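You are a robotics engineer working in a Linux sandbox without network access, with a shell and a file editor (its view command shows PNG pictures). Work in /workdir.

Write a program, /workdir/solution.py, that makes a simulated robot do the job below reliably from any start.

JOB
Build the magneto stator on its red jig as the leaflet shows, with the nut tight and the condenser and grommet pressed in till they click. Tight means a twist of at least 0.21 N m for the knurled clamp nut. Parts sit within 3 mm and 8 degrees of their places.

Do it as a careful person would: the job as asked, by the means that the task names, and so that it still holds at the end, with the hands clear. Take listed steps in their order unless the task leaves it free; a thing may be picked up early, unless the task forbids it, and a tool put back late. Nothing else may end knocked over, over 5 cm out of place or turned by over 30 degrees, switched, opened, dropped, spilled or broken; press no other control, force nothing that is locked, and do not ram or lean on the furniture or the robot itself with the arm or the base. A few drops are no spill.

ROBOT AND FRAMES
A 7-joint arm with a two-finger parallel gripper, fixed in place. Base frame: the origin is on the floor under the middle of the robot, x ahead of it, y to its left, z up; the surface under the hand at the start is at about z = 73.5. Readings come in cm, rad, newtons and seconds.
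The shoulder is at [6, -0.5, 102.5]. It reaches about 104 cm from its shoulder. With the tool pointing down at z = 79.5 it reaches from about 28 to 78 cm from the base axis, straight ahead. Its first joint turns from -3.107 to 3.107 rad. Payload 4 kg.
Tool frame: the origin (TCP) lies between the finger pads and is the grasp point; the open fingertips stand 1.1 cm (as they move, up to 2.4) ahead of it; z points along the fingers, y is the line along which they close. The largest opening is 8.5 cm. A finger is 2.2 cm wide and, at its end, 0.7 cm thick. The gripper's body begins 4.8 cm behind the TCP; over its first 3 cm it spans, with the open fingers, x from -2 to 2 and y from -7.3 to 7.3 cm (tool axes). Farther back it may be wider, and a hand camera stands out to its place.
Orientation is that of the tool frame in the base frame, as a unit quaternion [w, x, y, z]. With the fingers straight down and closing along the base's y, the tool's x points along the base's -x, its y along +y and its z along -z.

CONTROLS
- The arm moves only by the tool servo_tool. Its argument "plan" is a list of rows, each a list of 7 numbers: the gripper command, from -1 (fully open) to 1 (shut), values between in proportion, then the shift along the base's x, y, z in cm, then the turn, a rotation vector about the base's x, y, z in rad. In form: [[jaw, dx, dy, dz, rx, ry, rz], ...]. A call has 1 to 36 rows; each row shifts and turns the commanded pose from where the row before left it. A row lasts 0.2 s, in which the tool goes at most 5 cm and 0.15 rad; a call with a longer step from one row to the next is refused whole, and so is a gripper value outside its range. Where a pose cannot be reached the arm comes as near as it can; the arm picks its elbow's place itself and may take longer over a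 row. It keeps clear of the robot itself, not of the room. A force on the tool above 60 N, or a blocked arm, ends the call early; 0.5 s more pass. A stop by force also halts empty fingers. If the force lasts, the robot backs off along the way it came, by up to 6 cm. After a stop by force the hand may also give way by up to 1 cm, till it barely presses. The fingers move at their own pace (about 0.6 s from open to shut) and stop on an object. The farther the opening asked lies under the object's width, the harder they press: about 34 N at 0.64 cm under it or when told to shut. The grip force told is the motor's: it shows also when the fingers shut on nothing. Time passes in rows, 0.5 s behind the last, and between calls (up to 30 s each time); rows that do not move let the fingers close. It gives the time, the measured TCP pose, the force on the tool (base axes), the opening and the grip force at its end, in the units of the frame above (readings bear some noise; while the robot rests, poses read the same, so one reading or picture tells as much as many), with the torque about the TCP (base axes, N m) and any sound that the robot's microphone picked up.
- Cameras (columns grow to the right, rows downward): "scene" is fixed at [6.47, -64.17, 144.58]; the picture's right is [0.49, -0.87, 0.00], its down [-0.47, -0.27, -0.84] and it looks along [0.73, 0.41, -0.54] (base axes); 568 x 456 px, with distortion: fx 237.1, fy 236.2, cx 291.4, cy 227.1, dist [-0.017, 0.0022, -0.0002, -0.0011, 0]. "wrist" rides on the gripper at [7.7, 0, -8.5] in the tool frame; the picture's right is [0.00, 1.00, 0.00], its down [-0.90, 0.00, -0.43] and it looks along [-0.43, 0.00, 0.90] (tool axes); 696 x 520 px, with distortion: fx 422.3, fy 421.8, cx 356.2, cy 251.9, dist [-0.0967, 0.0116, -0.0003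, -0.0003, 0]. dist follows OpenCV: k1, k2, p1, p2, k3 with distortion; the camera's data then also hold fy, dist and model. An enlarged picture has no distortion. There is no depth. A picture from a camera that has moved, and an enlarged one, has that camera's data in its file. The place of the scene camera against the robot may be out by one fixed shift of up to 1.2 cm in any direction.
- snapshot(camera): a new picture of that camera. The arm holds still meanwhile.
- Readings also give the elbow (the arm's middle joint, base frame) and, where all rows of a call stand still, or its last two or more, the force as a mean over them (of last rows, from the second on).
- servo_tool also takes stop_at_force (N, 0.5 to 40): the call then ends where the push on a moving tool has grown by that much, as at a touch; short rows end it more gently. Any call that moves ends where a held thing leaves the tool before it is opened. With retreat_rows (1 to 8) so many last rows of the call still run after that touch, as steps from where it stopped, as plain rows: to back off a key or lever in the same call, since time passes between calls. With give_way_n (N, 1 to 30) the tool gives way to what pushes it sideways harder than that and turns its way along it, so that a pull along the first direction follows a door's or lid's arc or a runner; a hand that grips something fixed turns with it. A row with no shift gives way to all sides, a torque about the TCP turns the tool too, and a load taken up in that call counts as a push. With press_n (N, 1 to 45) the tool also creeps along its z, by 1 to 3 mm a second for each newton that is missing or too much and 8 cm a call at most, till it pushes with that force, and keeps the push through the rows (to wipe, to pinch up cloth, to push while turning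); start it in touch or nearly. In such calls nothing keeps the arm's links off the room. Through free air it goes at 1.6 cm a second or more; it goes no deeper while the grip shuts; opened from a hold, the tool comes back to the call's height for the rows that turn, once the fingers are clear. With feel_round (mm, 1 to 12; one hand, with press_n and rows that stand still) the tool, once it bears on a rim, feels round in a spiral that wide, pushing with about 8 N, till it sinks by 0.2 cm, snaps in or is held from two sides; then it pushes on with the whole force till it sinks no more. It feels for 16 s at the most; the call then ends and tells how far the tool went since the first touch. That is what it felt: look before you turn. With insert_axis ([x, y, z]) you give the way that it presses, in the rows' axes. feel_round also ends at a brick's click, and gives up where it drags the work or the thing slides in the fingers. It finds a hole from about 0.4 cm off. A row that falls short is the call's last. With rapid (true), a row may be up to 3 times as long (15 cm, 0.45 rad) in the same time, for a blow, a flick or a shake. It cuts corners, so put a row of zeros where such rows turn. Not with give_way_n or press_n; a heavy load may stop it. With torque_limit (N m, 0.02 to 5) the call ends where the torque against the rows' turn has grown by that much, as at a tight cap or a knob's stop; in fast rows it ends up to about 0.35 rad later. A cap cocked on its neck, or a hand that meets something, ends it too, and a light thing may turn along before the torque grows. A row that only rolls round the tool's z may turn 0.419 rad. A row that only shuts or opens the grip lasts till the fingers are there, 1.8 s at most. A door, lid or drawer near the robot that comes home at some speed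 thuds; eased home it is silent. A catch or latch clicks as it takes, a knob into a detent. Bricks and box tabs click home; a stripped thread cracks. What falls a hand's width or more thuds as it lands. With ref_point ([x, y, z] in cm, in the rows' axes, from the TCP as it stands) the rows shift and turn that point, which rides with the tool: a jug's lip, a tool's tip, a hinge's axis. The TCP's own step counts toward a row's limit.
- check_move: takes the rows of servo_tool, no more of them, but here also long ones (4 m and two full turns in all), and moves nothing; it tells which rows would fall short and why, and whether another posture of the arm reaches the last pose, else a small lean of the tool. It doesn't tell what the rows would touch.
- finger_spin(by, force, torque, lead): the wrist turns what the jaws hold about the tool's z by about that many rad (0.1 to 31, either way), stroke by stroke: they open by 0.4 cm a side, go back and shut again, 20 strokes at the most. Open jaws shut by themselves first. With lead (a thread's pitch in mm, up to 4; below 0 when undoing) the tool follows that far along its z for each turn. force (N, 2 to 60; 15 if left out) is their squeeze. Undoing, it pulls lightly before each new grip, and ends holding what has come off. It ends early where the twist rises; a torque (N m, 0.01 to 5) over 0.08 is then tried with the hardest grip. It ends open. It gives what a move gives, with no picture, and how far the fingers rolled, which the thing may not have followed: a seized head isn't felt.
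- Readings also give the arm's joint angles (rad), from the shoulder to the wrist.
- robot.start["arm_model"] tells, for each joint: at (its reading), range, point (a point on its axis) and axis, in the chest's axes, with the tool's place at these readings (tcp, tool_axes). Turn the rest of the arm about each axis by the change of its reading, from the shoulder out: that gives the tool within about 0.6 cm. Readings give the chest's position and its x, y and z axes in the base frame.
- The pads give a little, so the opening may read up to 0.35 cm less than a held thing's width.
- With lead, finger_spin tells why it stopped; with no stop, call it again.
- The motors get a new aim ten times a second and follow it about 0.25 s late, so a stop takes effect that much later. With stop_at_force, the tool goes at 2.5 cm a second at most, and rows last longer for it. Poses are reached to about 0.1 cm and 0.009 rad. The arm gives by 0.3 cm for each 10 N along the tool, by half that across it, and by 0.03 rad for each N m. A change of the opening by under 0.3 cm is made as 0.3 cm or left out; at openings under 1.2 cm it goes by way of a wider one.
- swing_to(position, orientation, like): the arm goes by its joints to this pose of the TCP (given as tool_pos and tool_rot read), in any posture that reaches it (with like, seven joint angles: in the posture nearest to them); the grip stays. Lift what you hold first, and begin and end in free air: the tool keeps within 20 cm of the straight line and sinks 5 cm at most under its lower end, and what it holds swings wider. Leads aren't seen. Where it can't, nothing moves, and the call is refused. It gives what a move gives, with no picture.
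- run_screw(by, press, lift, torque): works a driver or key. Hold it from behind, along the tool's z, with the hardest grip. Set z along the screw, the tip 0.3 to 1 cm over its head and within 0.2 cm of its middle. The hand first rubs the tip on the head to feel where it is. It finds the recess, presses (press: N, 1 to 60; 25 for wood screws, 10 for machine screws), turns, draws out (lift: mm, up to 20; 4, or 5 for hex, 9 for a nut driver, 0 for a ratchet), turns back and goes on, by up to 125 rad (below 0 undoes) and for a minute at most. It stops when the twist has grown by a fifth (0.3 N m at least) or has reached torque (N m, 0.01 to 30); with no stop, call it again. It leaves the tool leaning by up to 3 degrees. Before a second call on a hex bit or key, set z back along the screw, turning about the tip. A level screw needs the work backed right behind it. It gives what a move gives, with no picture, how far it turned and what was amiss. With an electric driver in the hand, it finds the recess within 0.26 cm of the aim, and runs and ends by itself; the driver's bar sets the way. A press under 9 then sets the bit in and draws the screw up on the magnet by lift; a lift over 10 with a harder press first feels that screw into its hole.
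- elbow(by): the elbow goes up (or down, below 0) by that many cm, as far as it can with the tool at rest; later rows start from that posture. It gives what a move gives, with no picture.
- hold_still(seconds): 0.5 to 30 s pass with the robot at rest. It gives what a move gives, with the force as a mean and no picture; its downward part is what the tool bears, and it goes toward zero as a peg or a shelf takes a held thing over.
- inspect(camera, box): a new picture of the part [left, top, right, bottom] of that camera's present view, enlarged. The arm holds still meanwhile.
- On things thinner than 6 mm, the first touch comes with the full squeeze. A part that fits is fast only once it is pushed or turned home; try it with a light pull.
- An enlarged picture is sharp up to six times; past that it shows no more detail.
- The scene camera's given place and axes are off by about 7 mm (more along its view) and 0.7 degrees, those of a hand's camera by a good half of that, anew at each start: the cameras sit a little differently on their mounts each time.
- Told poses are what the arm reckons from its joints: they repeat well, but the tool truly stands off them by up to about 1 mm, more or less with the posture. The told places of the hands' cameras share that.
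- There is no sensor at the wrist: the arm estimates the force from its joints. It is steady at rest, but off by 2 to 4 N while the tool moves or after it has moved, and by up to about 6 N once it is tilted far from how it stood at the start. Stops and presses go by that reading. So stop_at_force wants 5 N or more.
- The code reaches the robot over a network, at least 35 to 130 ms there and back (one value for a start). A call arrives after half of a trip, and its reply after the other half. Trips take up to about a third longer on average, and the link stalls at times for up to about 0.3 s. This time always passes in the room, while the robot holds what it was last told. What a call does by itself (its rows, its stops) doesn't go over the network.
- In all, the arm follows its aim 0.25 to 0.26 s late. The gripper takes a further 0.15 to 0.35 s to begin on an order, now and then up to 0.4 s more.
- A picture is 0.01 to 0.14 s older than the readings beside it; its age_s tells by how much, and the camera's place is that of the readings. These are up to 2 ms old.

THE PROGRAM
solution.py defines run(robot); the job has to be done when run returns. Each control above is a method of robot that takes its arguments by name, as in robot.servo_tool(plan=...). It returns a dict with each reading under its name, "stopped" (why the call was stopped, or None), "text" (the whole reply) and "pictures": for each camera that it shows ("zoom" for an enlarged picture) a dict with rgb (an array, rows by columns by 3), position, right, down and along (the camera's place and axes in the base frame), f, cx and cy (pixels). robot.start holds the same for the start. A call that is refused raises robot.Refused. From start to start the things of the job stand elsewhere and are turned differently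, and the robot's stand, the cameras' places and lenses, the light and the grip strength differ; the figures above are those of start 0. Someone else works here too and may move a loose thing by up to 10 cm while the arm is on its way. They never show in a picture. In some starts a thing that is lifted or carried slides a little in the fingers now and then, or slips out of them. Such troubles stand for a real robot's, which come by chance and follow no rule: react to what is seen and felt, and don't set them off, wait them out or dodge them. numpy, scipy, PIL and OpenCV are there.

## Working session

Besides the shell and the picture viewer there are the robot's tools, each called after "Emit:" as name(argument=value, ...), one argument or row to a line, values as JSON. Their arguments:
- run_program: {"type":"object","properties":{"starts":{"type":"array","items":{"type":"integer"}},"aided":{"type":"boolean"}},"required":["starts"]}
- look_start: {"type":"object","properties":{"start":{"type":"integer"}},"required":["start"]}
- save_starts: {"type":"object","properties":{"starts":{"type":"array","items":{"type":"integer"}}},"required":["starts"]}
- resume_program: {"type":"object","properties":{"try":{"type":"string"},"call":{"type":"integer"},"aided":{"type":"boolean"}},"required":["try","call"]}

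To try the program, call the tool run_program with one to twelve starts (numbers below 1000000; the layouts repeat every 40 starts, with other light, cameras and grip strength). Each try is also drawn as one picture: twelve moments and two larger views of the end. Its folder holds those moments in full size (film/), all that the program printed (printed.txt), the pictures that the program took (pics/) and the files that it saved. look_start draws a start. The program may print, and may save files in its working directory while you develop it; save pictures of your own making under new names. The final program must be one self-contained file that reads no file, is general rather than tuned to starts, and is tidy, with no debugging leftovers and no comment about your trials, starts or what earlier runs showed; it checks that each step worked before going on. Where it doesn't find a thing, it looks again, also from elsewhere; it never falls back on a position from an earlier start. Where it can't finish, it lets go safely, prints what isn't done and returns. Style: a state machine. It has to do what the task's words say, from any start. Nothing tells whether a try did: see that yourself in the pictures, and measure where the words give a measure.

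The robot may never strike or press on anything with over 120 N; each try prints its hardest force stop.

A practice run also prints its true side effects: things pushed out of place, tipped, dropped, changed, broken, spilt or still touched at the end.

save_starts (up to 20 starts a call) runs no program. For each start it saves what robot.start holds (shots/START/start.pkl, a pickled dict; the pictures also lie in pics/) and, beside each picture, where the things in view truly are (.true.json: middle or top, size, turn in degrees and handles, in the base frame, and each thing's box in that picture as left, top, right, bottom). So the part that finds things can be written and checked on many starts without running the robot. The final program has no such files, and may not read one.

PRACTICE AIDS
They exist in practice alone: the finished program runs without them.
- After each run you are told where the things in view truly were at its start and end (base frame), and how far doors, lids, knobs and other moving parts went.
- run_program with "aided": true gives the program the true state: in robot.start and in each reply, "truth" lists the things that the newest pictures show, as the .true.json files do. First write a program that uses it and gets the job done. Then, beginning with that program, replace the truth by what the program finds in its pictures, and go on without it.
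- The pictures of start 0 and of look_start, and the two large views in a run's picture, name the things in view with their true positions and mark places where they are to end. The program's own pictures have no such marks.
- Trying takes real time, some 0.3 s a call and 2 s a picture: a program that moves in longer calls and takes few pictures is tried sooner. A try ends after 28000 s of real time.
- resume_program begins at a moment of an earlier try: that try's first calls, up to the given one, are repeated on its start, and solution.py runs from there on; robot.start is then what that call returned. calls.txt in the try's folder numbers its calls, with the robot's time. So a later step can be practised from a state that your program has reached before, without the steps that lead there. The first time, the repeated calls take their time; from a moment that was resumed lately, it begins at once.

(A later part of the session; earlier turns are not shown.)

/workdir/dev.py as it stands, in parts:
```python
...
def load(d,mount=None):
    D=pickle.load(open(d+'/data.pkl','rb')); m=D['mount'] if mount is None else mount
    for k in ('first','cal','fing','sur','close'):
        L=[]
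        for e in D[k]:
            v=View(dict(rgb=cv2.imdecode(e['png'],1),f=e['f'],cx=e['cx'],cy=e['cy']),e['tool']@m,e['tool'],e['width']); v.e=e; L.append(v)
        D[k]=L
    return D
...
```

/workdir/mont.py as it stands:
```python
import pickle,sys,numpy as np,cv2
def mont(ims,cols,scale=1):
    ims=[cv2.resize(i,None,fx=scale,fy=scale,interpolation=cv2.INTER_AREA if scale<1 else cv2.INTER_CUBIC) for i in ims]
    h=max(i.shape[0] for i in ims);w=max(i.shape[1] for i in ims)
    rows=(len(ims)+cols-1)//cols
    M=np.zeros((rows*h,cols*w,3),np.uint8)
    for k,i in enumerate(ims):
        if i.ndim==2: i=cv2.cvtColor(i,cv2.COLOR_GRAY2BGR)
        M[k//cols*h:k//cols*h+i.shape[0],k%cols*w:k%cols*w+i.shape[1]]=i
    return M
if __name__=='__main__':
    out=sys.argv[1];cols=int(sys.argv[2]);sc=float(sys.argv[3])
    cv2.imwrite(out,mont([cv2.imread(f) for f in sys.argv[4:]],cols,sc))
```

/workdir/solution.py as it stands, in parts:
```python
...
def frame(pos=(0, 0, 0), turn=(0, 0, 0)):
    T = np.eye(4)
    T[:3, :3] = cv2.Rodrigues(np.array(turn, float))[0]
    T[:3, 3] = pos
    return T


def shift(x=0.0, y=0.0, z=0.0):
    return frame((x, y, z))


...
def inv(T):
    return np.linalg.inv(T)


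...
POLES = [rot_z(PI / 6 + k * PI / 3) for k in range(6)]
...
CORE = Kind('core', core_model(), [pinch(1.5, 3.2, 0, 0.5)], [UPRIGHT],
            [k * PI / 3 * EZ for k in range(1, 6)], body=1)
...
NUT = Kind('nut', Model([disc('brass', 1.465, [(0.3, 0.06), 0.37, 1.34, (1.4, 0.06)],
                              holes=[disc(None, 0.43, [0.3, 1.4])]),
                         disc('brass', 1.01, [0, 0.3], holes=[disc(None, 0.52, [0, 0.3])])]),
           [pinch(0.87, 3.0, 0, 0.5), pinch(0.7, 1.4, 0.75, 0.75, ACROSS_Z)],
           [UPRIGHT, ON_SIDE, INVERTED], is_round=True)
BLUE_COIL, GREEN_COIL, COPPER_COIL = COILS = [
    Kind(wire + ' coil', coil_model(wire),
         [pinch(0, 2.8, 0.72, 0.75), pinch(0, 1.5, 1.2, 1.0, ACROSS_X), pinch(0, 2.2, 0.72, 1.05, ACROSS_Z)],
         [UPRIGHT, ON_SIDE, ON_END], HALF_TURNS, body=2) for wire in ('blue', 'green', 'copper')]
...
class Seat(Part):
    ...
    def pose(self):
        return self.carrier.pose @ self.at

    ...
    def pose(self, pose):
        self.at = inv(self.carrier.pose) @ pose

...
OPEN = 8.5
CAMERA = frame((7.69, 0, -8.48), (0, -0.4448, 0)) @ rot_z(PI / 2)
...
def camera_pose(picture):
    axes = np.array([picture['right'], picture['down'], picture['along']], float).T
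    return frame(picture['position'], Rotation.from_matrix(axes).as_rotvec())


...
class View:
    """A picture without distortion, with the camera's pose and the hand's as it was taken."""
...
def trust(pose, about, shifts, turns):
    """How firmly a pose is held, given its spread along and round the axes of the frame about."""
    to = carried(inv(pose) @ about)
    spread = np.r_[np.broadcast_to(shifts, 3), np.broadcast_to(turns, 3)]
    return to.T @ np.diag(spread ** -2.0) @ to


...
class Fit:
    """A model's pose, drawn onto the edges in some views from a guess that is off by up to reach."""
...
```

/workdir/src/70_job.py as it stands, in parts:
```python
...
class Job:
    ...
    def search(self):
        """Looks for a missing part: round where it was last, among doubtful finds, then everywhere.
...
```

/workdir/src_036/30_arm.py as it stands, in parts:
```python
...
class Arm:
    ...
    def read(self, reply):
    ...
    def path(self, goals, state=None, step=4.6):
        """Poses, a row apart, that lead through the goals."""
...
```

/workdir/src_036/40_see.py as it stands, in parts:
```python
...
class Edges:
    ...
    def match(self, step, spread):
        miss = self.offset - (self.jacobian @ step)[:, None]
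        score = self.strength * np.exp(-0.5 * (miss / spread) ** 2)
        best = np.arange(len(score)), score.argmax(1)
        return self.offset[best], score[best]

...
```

```bash
cd /workdir; sed -n 80,140p probes/debug.py; grep -n -A12 "^ *[0-9.]* PUSH_COIL" runs/035_start101/log.txt | head -50 | cut -c1-220
```

```text
        except (ValueError, IndexError, cv2.error):
            log('Error', traceback.format_exc()); raise
    g.__name__ = name
    setattr(Job, name, g)
for _n, _f in list(vars(Job).items()):
    if callable(_f) and _f.__code__.co_argcount == 1 and _n not in ('run', 'held', 'check_hold', 'holds', 'withdraw', 'enter', 'click_home', 'jig_has_shifted'): _wrap(_n)
_snap0 = Eyes.snap
def _snap(self, *a, **k):
    v = _snap0(self, *a, **k); _T['pic'] += 1
    j = _T['job']; _VIEWS.append((_T['pic'], _T['t'], v.pose, v.tool, v.width))
    return v
_VIEWS = []
Eyes.snap = _snap
def _dump():
    j = _T['job']
    if j.bench:
        B = j.bench
        _STATES.append(dict(t=_T['t'], pic=_T['pic'], jig=B.jig.pose, board=B.board, leaflet=B.leaflet, colour=B.colour, mount=j.eyes.mount, loose=[(p.kind.name, p.pose) for p in B.loose], lumps=[(p.kind.name, p.pose) for p in B.lumps],
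            seats=[(s.kind.name, s.at, s.filled) for s in B.seats], seat=B.seats.index(j.seat) if j.seat in B.seats else None, part=j.part and (j.part.kind.name, j.part.pose), grip=j.grip and (j.grip.kind.name, j.grip.at, j.grip.width), tool=j.arm.pose, roll=j.arm.roll))
        pickle.dump(dict(states=_STATES, views=_VIEWS), open('state.pkl', 'wb'))
_STATES = []
_SKIP = {}
_ns = Job.next_seat
def _next(self):
    if not hasattr(self, 'cut'):
        self.cut = True; log('   loose', Counter(p.kind.name for p in self.bench.loose), 'lumps', [_desc(p) for p in self.bench.lumps])
        self.bench.seats = [s for k, s in enumerate(self.bench.seats) if k not in _SKIP.get(_START, ())]
    return _ns(self)
Job.next_seat = _next
def run(robot):
    job = _T['job'] = Job(_Robot(robot))
    try:
        job.run()
    except Exception as e:
        log(traceback.format_exc()); print(repr(e)[:150])
    print('filled', sum(s.filled for s in job.bench.seats) if job.bench else 0, 'sim %.0f real %.0f cpu %.0f' % (_T['t'], time.time() - _T['t0'], time.process_time()))
_DROPS = 0
_fol0 = Arm.follow
def _fol(self, poses, **o):
    import sys
    j = _T['job']
    if _DROPS and j and j.grip and j.target is j.seat and sys._getframe(2).f_code.co_name == 'carry':
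        rng = _T.setdefault('rng', np.random.default_rng(_START))
        if 'drops' not in _T:
            S = j.bench.seats
            _T['drops'] = [S[k] for k in rng.choice(np.arange(2, len(S)), _DROPS, replace=False)]
        near = [k for k, T in enumerate(poses) if norm(_jig(j.grip.part(T).middle)[:2]) < 8]
        if j.seat in _T['drops'] and near:
            _T['drops'].remove(j.seat)
            _fol0(self, poses[:rng.choice(near) + 1])
            log('DROP', j.seat.kind.name, _jig(j.held().middle), 'p%d' % _T['pic'])
            self.grip(j.grip.width + 1.2); self.grip(0)
            raise Setback('test drop')
    return _fol0(self, poses, **o)
Arm.follow = _fol
_att0 = Job.attempt
def _att(self, what, most):
    return _att0(self, what, min(most, 3) if _DROPS and what == 'searching everywhere' else most)
Job.attempt = _att
_gu0 = Job.give_up
def _gu(self):
255: 570.4 PUSH_COIL blue coil  p53 
256- 571.9     #195 servo_ 2  [0.   7.38 6.53] F [-0. -0. -1.] w 1.99 e130 q7 0.9 joints allow a turn about the tool's z of: [4.712, -2.618]
257- 573.6     #196 servo_ 6 {'stop_at_force': 7} [0.09 7.38 4.01] F [-0.  0.  0.] w 1.99 e129 q7 0.9 joints allow a turn about the tool's z of: [4.712, -2.618]
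258- 578.3     #197 servo_ 20 {'stop_at_force': 7} [0.01 5.24 4.11] F [ 1.  0. -1.] w 1.99 e130 q7 0.9 joints allow a turn about the tool's z of: [4.887, -2.618] | stopped in row 20: the force on the tool changed by as m
259- 579.1     #198 servo_ 1  [0.03 5.69 4.05] F [ 0. -1. -1.] w 1.99 e130 q7 0.9 joints allow a turn about the tool's z of: [4.887, -2.618]
260- 580.2     #199 servo_ 3  [0.04 5.75 9.11] F [ 0. -1. -1.] w 1.99 e132 q7 0.9 joints allow a turn about the tool's z of: [4.887, -2.443]
261- 580.2 CHECK blue coil  p53 
262- 581.9     #200 servo_ 5  [-0.67  7.5  13.35] F [-0.  0. -1.] w 8.5 e133 q7 1.0 joints allow a turn about the tool's z of: [4.887, -2.269]
263- 584.9     #202 servo_ 11  [ 3.26  5.99 13.35] F [ 0. -1.  0.] w 8.5 e132 q7 0.2 joints allow a turn about the tool's z of: [3.665, -3.316]
264- 584.9    fit50 refit sup 0.85 seen 134 shift [0.   0.09 0.04] turn [ 0.1 -0.   0.1]
265- 584.9    fit51 seated sup 0.97 seen 37 shift [ 0.02  0.04 -0.03] turn [-0.2  0.2  0.3]
266- 584.9 NEXT_SEAT blue coil  p55 (real 1427 cpu 64)
267- 584.9 CHOOSE green coil  p55 
--
298: 620.0 PUSH_COIL green coil  p60 
299- 621.1     #224 servo_ 2  [ 0.05 -7.49  6.6 ] F [ 0.  0. -1.] w 1.99 e134 q7 -1.6 joints allow a turn about the tool's z of: [2.094, -5.585]
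300- 623.0     #225 servo_ 7 {'stop_at_force': 7} [ 0.02 -7.45  4.06] F [0. 0. 0.] w 1.99 e133 q7 -1.5 joints allow a turn about the tool's z of: [2.094, -5.585]
301- 627.7     #226 servo_ 20 {'stop_at_force': 7} [ 0.05 -5.33  4.03] F [-0. -0. -1.] w 1.99 e132 q7 -1.6 joints allow a turn about the tool's z of: [1.92, -5.585] | stopped in row 20: the force on the tool changed by a
302- 628.5     #227 servo_ 1  [ 0.03 -5.71  4.03] F [-0.  0. -1.] w 1.99 e132 q7 -1.6 joints allow a turn about the tool's z of: [2.094, -5.585]
303- 629.8     #228 servo_ 3  [ 0.03 -5.79  9.09] F [-1. -0. -0.] w 1.99 e134 q7 -1.6 joints allow a turn about the tool's z of: [1.92, -5.585]
304- 629.8 CHECK green coil  p60 
305- 631.6     #229 servo_ 3  [ 0.35 -7.47 13.5 ] F [-0. -0. -2.] w 8.5 e136 q7 -1.5 joints allow a turn about the tool's z of: [2.094, -5.411]
306- 634.5     #231 servo_ 11  [ 3.84 -5.19 13.42] F [-0. -0. -0.] w 8.5 e134 q7 -0.7 joints allow a turn about the tool's z of: [2.967, -4.363]
307- 634.5    fit60 refit sup 0.92 seen 127 shift [ 0.02 -0.02  0.01] turn [-0.2 -0.1 -0. ]
308- 634.5    fit61 seated sup 0.95 seen 36 shift [ 0.03 -0.04 -0.03] turn [-0.6 -0.2 -0.1]
309- 634.5 NEXT_SEAT green coil  p62 (real 1525 cpu 71)
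310- 634.5 CHOOSE copper coil  p62 
--
341: 664.4 PUSH_COIL copper coil  p67 
342- 666.0     #252 servo_ 5  [6.61 3.74 6.64] F [ 1. -0. -1.] w 1.99 e128 q7 0.1 joints allow a turn about the tool's z of: [3.665, -3.316]
343- 668.0     #253 servo_ 7 {'stop_at_force': 7} [6.58 3.64 4.12] F [-1.  1. -0.] w 1.99 e127 q7 0.1 joints allow a turn about the tool's z of: [3.665, -3.316]
344- 672.6     #254 servo_ 21 {'stop_at_force': 7} [4.68 2.52 4.17] F [ 2. -0. -0.] w 1.99 e128 q7 0.1 joints allow a turn about the tool's z of: [3.84, -3.491] | stopped in row 20: the force on the tool changed by as mu
345- 673.3     #255 servo_ 1  [5.05 2.77 4.14] F [ 1. -1. -0.] w 1.99 e128 q7 0.1 joints allow a turn about the tool's z of: [3.665, -3.491]
346- 674.5     #256 servo_ 3  [5.11 2.77 9.12] F [-0. -1. -1.] w 1.99 e130 q7 0.1 joints allow a turn about the tool's z of: [3.665, -3.316]
347- 674.5 CHECK copper coil  p67 
348- 676.5     #257 servo_ 4  [ 6.25  4.29 13.38] F [-1. -1. -1.] w 8.5 e130 q7 0.2 joints allow a turn about the tool's z of: [3.665, -3.142]
349- 679.5     #259 servo_ 11  [ 6.78  0.12 13.43] F [-0.  0. -1.] w 8.5 e131 q7 -0.7 joints allow a turn about the tool's z of: [2.618, -4.189]
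350- 679.5    fit71 refit sup 0.94 seen 104 shift [-0.03  0.04 -0.04] turn [-0.  0.  0.]
351- 679.5    fit72 seated sup 0.96 seen 34 shift [ 0.05 -0.02 -0.05] turn [0.6 0.1 0.3]
352- 679.5 NEXT_SEAT copper coil  p69 (real 1605 cpu 74)
353- 679.5 CHOOSE copper coil  p69 
--
386: 710.0 PUSH_COIL copper coil  p75 
387- 711.6     #282 servo_ 5  [-6.54  3.8   6.57] F [-1. -0. -0.] w 1.99 e136 q7 -0.9 joints allow a turn about the tool's z of: [2.967, -4.887]
388- 713.6     #283 servo_ 7 {'stop_at_force': 7} [-6.54  3.79  4.08] F [ 0. -1. -1.] w 1.99 e134 q7 -0.9 joints allow a turn about the tool's z of: [2.967, -4.887]
389- 718.6     #284 servo_ 21 {'stop_at_force': 7} [-4.53  2.63  4.1 ] F [-1. -0. -1.] w 1.99 e134 q7 -0.9 joints allow a turn about the tool's z of: [2.967, -4.712] | stopped in row 21: the force on the tool changed by 
390- 719.3     #285 servo_ 1  [-4.96  2.88  4.06] F [ 0. -0. -2.] w 1.99 e134 q7 -0.9 joints allow a turn about the tool's z of: [2.967, -4.887]
391- 720.6     #286 servo_ 3  [-4.95  2.9   9.09] F [-1. -2. -1.] w 1.99 e136 q7 -0.9 joints allow a turn about the tool's z of: [2.967, -4.712]
392- 720.6 CHECK copper coil  p75 
393- 722.3     #287 servo_ 5  [ 2.85  5.85 12.75] F [ 1. -0. -1.] w 8.5 e132 q7 -0.8 joints allow a turn about the tool's z of: [2.618, -4.363]
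```

```bash
cd /workdir; cat > coilstat.py <<'E'
import re,glob,numpy as np
rows=[]
for d in sorted(glob.glob('runs/03[345]_start*')):
    L=open(d+'/log.txt').read().split('\n')
    st=None;chk=[];revs=[];presses=[]
    for l in L:
        m=re.match(r'\s*[\d.]+ ([A-Z_]+) (.*?) +p\d+',l)
        if m:
            st=m.group(1);kind=m.group(2)
            if st=='REVIEW': revs.append([])
            if st=='PRESS': presses.append(kind)
        m=re.search(r'seated sup ([\d.]+) seen (\d+) shift \[(.*?)\]',l)
        if m:
            v=np.array(m.group(3).split(),float)
            if st=='CHECK' and 'coil' in kind: chk.append(np.hypot(*v[:2]))
            if st=='REVIEW' and float(m.group(1))>0.55: revs[-1].append(np.hypot(*v[:2]))
    print(d[5:], 'chk max %.2f'%max(chk), 'rev', [ '%.2f'%max(r[1:7]) for r in revs if len(r)>6], presses)
E
python3 coilstat.py
```

```text
033_start69 chk max 0.09 rev ['0.06', '0.08'] ['condenser']
033_start80 chk max 0.06 rev ['0.08', '0.09'] []
033_start81 chk max 0.37 rev ['0.06', '0.06'] []
033_start82 chk max 0.04 rev ['0.04', '0.04'] []
033_start83 chk max 0.07 rev ['0.05', '0.05'] []
033_start84 chk max 0.06 rev ['0.04', '0.04'] []
033_start85 chk max 0.13 rev ['0.08', '0.09'] []
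033_start87 chk max 0.07 rev ['0.07', '0.12'] []
033_start89 chk max 0.06 rev ['0.06', '0.06'] []
033_start90 chk max 0.07 rev ['0.06', '0.06'] []
034_start60 chk max 0.04 rev ['0.06', '0.04'] []
034_start91 chk max 0.11 rev ['0.06', '0.05'] []
034_start92 chk max 0.06 rev ['0.07', '0.06'] []
034_start93 chk max 0.08 rev ['0.05', '0.04'] []
034_start94 chk max 0.06 rev ['0.06', '0.06'] []
034_start95 chk max 0.06 rev ['0.07', '0.05'] ['condenser']
034_start96 chk max 0.06 rev ['0.07', '0.06'] []
034_start97 chk max 0.06 rev ['0.07', '0.05'] []
034_start98 chk max 0.06 rev ['0.06', '0.05'] []
034_start99 chk max 0.06 rev ['0.04', '0.09'] []
035_start101 chk max 0.06 rev ['0.05', '0.05'] []
035_start102 chk max 0.08 rev ['0.07', '0.06'] []
035_start103 chk max 0.08 rev ['0.07', '0.08'] []
035_start104 chk max 0.08 rev ['0.07', '0.06'] []
035_start105 chk max 0.09 rev ['0.08', '0.05'] []
035_start107 chk max 0.09 rev ['0.05', '0.11'] []
035_start108 chk max 0.11 rev ['0.07', '0.08'] []
035_start110 chk max 0.06 rev ['0.05', '0.16'] []
035_start66 chk max 0.08 rev ['0.06', '0.06'] ['peg']
035_start86 chk max 0.08 rev ['0.08', '0.07'] []
035_start88 chk max 0.06 rev ['0.06', '0.05'] []
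```

```bash
cd /workdir; cat > seq.py <<'E'
import sys,glob,os,cv2,json
from mont import mont
r=sys.argv[1];a,b=float(sys.argv[2]),float(sys.argv[3])
T={int(l.split()[0]):float(l.split()[1]) for l in open(f'runs/{r}/calls.txt') if l.split() and l.split()[0].isdigit()}
ims=[]
for f in sorted(glob.glob(f'runs/{r}/pics/*zoom.png'),key=lambda f:int(os.path.basename(f).split('_')[0])):
    n=int(os.path.basename(f).split('_')[0])
    if a<=T.get(n,-1)<=b:
        im=cv2.resize(cv2.imread(f),(696,520)); cv2.putText(im,'%d %.0f'%(n,T[n]),(4,40),0,1.4,(0,255,255),3); ims.append(im)
print(len(ims))
cv2.imwrite('v/a.png',mont(ims[:30],6,0.4))
E
python3 seq.py 036_start120 760 1010
```

```text
39
```

View /workdir/v/a.png

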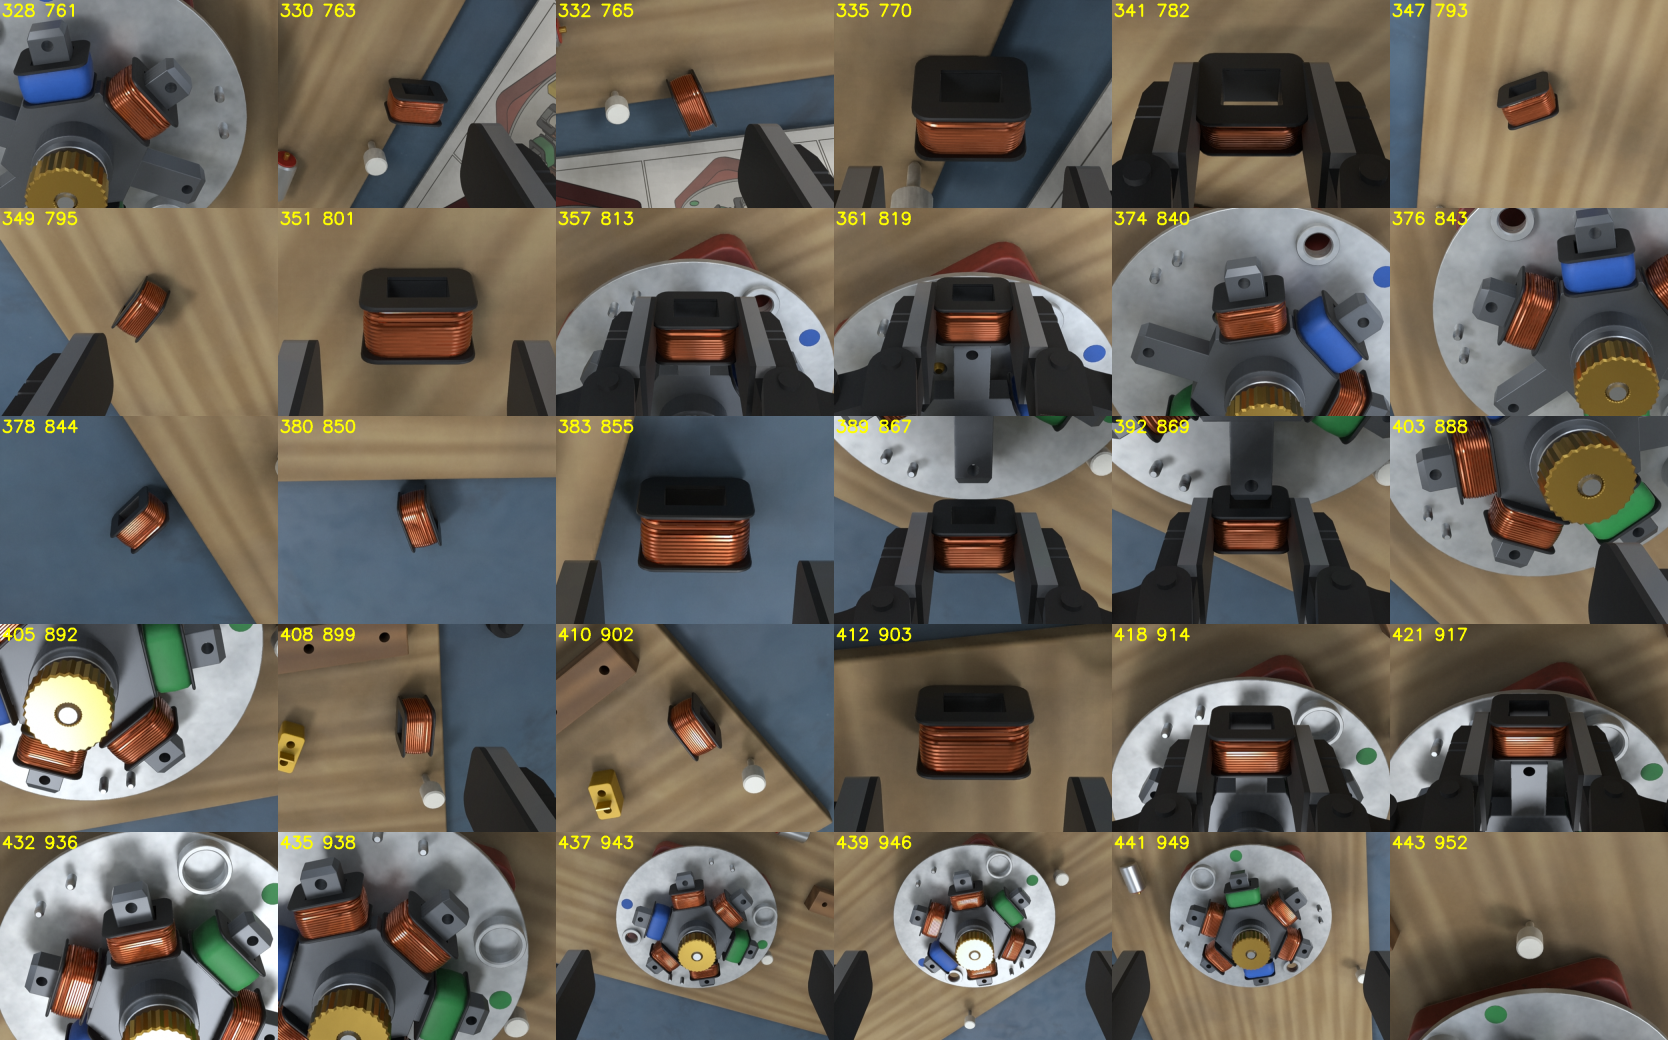

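```bash
cd /workdir; python3 - <<'E'
import cv2,glob,os
from mont import mont
fs=sorted(glob.glob('runs/036_start120/pics/*zoom.png'),key=lambda f:int(os.path.basename(f).split('_')[0]))
sel=[f for f in fs if os.path.basename(f).split('_')[0] in('437','439','441')]+fs[-3:]
ims=[cv2.resize(cv2.resize(cv2.imread(f),(696,520))[10:420,120:580],None,fx=1.2,fy=1.2) for f in sel]
cv2.imwrite('v/a.png',mont(ims,3,1.0))
E
```

```text
(no output)
```

View /workdir/v/a.png

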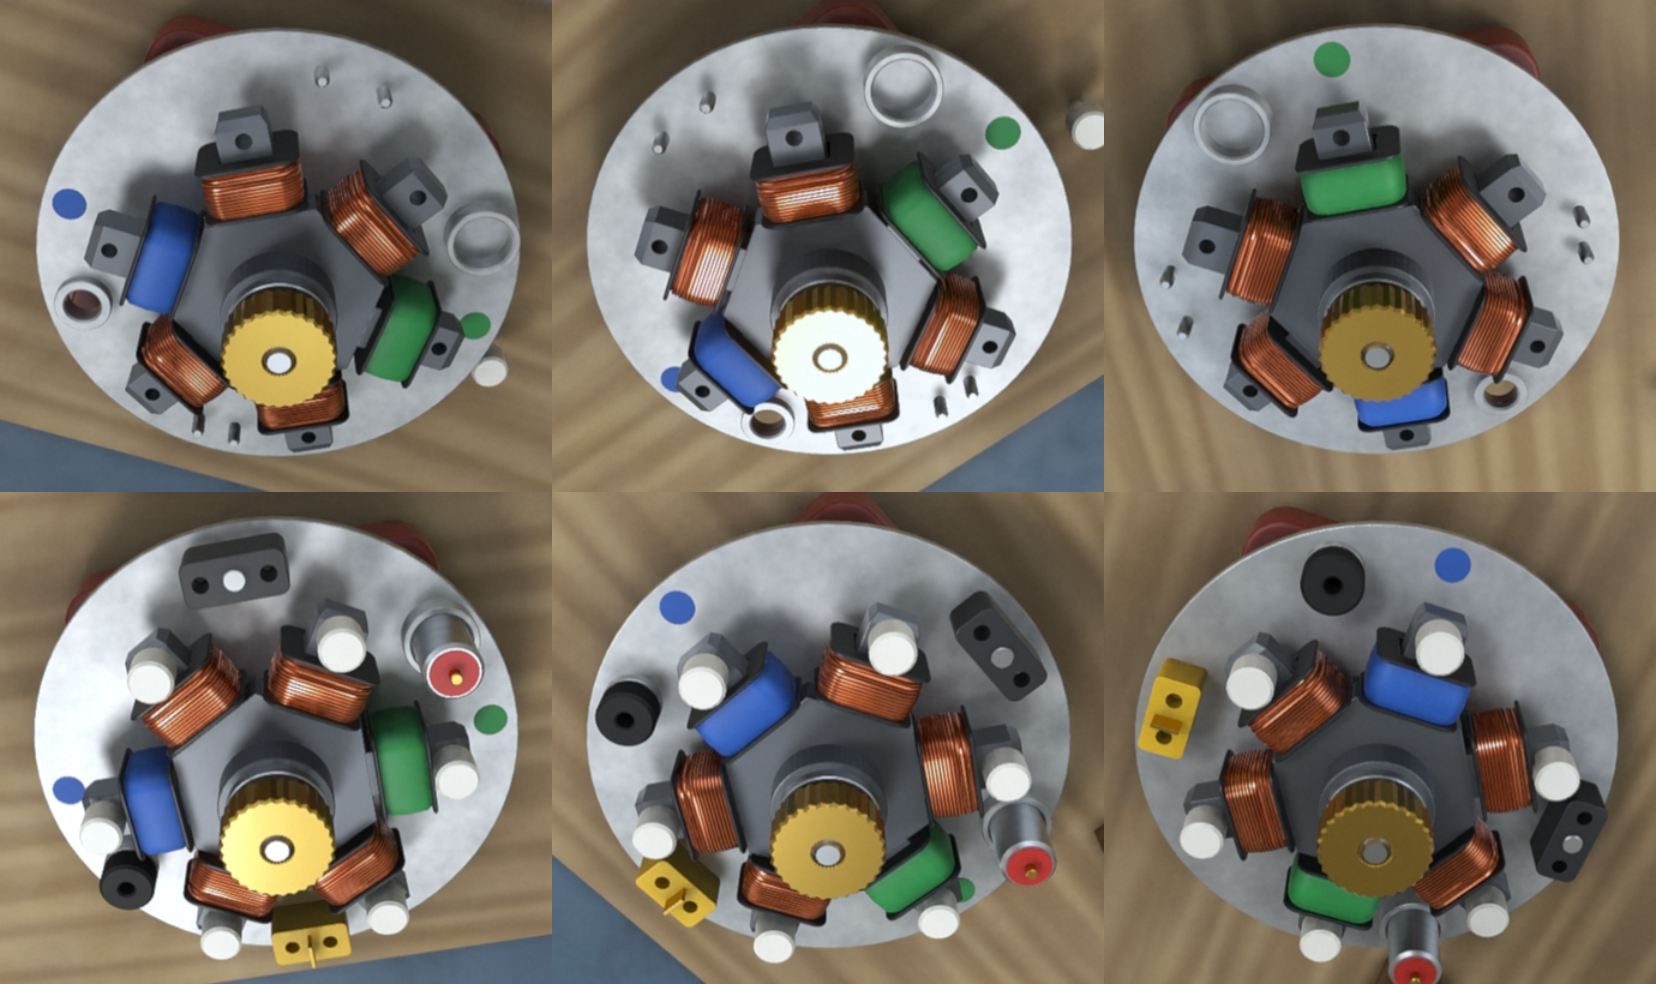

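```bash
cd /workdir; python3 seq.py 036_start120 560 762; grep -n "def snap" -B2 -A32 src/40_see.py; grep -n "^class View" -A40 src/40_see.py
```

```text
27
190-        self.mount = CAMERA
191-
192:    def snap(self, point=None, radius=0.0):
193-        """A view that takes in the radius round the point, or all that the camera sees."""
194-        size = np.array(self.lens['rgb'].shape[1::-1], float)
195-        middle, half = size / 2, size / 2
196-        if point is not None:
197-            q = apply(inv(self.arm.pose @ self.mount), point)
198-            flat = q[:2] / q[2]
199-            middle = flat * (1 + self.lens['dist'][0] * (flat @ flat)) * self.lens['f']
200-            half = half * np.clip(radius / q[2] * self.lens['f'] / half[1], 1 / 6, 1)
201-            middle = np.clip(middle + (self.lens['cx'], self.lens['cy']), half, size - half)
202-        box = [int(round(v)) for v in (*(middle - half), *(middle + half))]
203-        picture = self.arm.robot.inspect(camera='wrist', box=box)['pictures']['zoom']
204-        tool = frame(self.arm.pose[:3, 3], turn_of(camera_pose(picture) @ inv(CAMERA)))
205-        return View(picture, tool @ self.mount, tool, self.arm.width)
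206-
207-    def viewpoint(self, point, yaw, distance, slant, side=0.0):
208-        """The tool pose that sees the point from that distance, slant from above and off to one side."""
209-        eye = point + distance * apply(rot_z(yaw), unit(np.array([-np.sin(slant), side, np.cos(slant)])))
210-        tool = upright((0, 0, 0), yaw) @ rot_y(-max(slant - 0.55, 0))
211-        return moved(tool, eye - (tool @ self.mount)[:3, 3])
212-
213-    def calibrate(self, views, finger_views, jig):
214-        """Finds the camera's mount from views of the jig and the fingers; returns the jig's pose."""
215-        held = np.diag(np.r_[[0.4] * 3, [0.008] * 3, [2] * 3, 0.002, 0.002, 0.2] ** -2.0)
216-        matrix, vector = held.copy(), np.zeros(12)
217-        for view in views:
218-            alone = Fit([view], JIG, jig, 1.5, held=trust(jig, jig, 0.6, (0.012, 0.012, 0.04)))
219-            chain = np.c_[-carried(inv(view.pose) @ jig), np.eye(6)]
220-            weighted = chain.T @ trust(jig, jig, 0.06, 0.005) * alone.support ** 4
221-            matrix, vector = matrix + weighted @ chain, vector + weighted @ step_between(jig, alone.pose)
222-        step = np.linalg.solve(matrix, vector)
223-        jig = self.remount(step, jig, views + finger_views)
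224-
16:class View:
17-    """A picture without distortion, with the camera's pose and the hand's as it was taken."""
18-
19-    def __init__(self, picture, pose, tool=None, width=OPEN):
20-        self.rgb, self.f = picture['rgb'], picture['f']
21-        self.centre = np.array([picture['cx'], picture['cy']])
22-        self.size = np.array(self.rgb.shape[1::-1])
23-        self.pose, self.tool, self.width = pose, tool, width
24-
25-    @cached_property
26-    def smooth(self):
27-        return cv2.GaussianBlur(self.rgb.astype(np.float32), (0, 0), 1.0)
28-
29-    @property
30-    def eye(self):
31-        return self.pose[:3, 3]
32-
33-    def fingers(self):
34-        return [(FINGER, self.tool @ at) for at in finger_frames(self.width)]
35-
36-    def pixels(self, pts):
37-        q = apply(inv(self.pose), pts)
38-        return q[..., :2] / np.maximum(q[..., 2:], 0.1) * self.f + self.centre
39-
40-    def rays(self, uv):
41-        flat = (np.asarray(uv, float) - self.centre) / self.f
42-        return unit(np.concatenate([flat, np.ones_like(flat[..., :1])], -1)) @ self.pose[:3, :3].T
43-
44-    def ground(self, uv, z):
45-        """Where the rays through these pixels meet the level z."""
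46-        rays = self.rays(uv)
47-        return self.eye + rays * (z - self.eye[2]) / np.minimum(rays[..., 2:], -1e-3)
48-
49-    def inside(self, uv, margin=3):
50-        return ((uv > margin) & (uv < self.size - 1 - margin)).all(-1)
51-
52-    def scale(self, point):
53-        """Pixels for each cm at that point."""
54-        return self.f / max((point - self.eye) @ self.pose[:3, 2], 9.0)
55-
56-    def clear(self, pts, others, margin=0.03):
```

View /workdir/v/a.png

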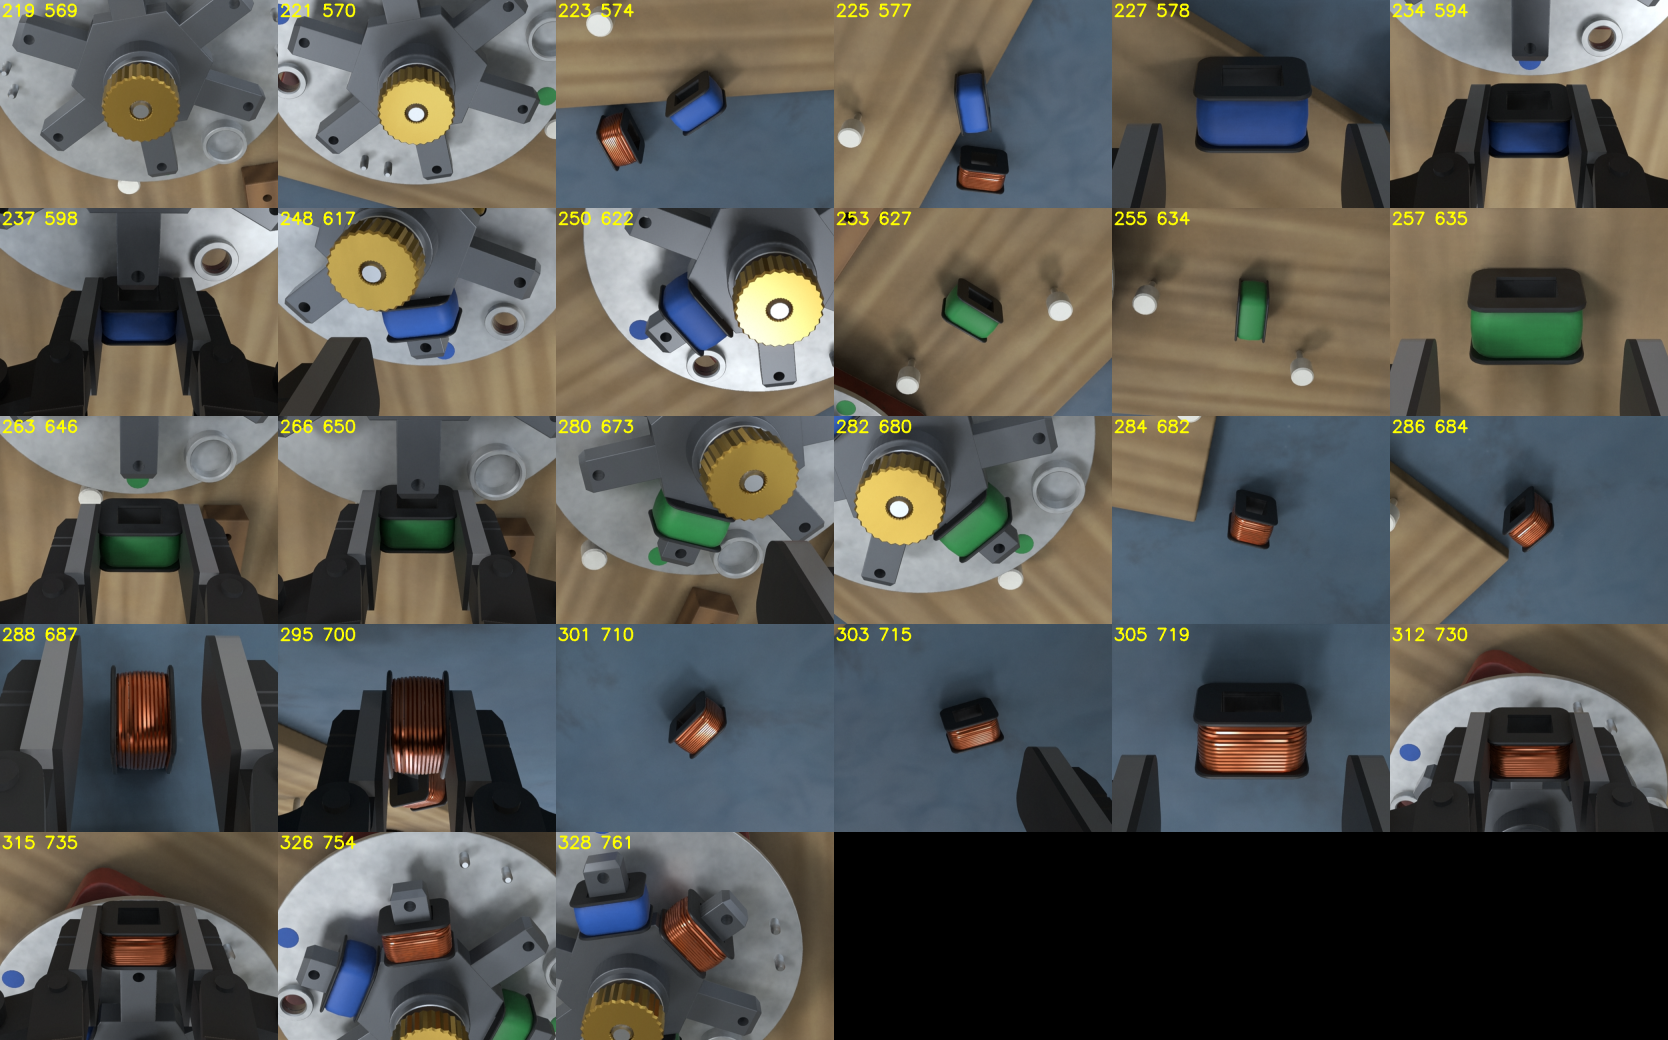

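```bash
cd /workdir; cat > gapm.py <<'E'
import sys,json,glob,os
from solution import *
from PIL import Image
r='036_start120'
def V(n):
    f=f'runs/{r}/pics/{n:03d}_zoom'
    p=json.load(open(f+'.json')); p['rgb']=np.array(Image.open(f+'.png').convert('RGB'))
    return View(p,camera_pose(p),camera_pose(p)@inv(CAMERA),OPEN)
fs=sorted(int(os.path.basename(f).split('_')[0]) for f in glob.glob(f'runs/{r}/pics/*zoom.png'))
core0=frame((63,2,78.9),(0,0,0))
for ns,ks in (((248,250),[1]),((280,282),[1,4]),((326,328),[1,4,0]),((374,376),[1,4,0,2]),((403,405),[4,2,3]),((432,435),[1,4,0,5]),((437,439,441),range(6)),(fs[-3:],range(6))):
    for n in ns:
        v=V(n); out=[]
        f=Fit([v],CORE.model,core0,1.0,[(NUT.model,core0@shift(z=2.4))]+[(COPPER_COIL.model,core0@POLES[k]@shift(3.4,0,.5)) for k in ks],trust(core0,core0,(0.5,0.5,0.2),(0.01,0.01,0.03)))
        for k in ks:
            kind={1:BLUE_COIL,4:GREEN_COIL}.get(k,COPPER_COIL)
            p=f.pose@POLES[k]@shift(3.4,0,.5)
            g=Fit([v],kind.model,p,0.4,[(CORE.model,f.pose),(NUT.model,f.pose@shift(z=2.4))],trust(p,p,(0.25,0.05,0.02),(0.025,0.025,0.03)))
            out.append('%d:%.2f(%.1f/%.0f)'%(k,(inv(p)@g.pose)[0,3],g.support,g.seen))
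        print(n,'core %.2f'%f.support,*out)
E
python3 gapm.py
```

```text
248 core 0.94 1:0.01(0.9/14)
250 core 0.97 1:0.02(0.9/14)
280 core 0.88 1:0.00(0.0/0) 4:-0.01(0.9/15)
282 core 0.92 1:0.03(1.0/2) 4:-0.01(0.9/15)
326 core 0.89 1:0.06(0.9/17) 4:-0.02(0.9/8) 0:0.07(1.0/20)
328 core 0.84 1:0.07(1.0/19) 4:0.00(1.0/1) 0:0.06(0.9/18)
374 core 0.92 1:0.06(1.0/18) 4:-0.01(0.8/4) 0:-0.03(0.8/9) 2:0.07(1.0/20)
376 core 0.84 1:0.08(1.0/18) 4:-0.08(1.0/0) 0:0.24(0.9/4) 2:0.05(0.9/17)
403 core 0.95 4:-0.13(0.9/10) 2:0.04(1.0/16) 3:-0.01(0.9/15)
405 core 0.94 4:0.01(1.0/13) 2:-0.02(0.9/10) 3:0.01(0.9/15)
432 core 0.87 1:-0.02(0.8/3) 4:0.27(1.0/18) 0:0.17(0.9/17) 5:0.07(1.0/19)
435 core 0.87 1:0.06(0.9/10) 4:0.21(0.9/15) 0:0.26(1.0/19) 5:0.05(0.9/18)
437 core 0.95 0:0.26(0.9/18) 1:0.06(0.9/17) 2:0.01(1.0/14) 3:-0.01(1.0/10) 4:0.21(1.0/16) 5:0.05(0.9/17)
439 core 0.95 0:-0.10(0.8/15) 1:-0.03(1.0/14) 2:-0.01(1.0/10) 3:-0.00(1.0/14) 4:0.26(1.0/17) 5:0.06(0.9/18)
441 core 0.97 0:0.20(1.0/16) 1:0.00(1.0/10) 2:0.00(1.0/14) 3:0.04(0.9/17) 4:0.27(1.0/18) 5:0.04(1.0/17)
764 core 0.75 0:0.21(0.9/17) 1:0.02(1.0/14) 2:-0.03(1.0/11) 3:-0.02(1.0/12) 4:0.17(0.9/17) 5:0.06(0.9/18)
766 core 0.74 0:0.23(0.8/18) 1:0.06(0.9/17) 2:-0.02(0.9/14) 3:-0.01(1.0/11) 4:0.15(1.0/14) 5:0.01(0.9/13)
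768 core 0.75 0:0.05(0.9/14) 1:0.06(0.9/18) 2:0.01(0.9/17) 3:0.00(0.9/14) 4:0.18(1.0/12) 5:-0.01(0.9/13)
```

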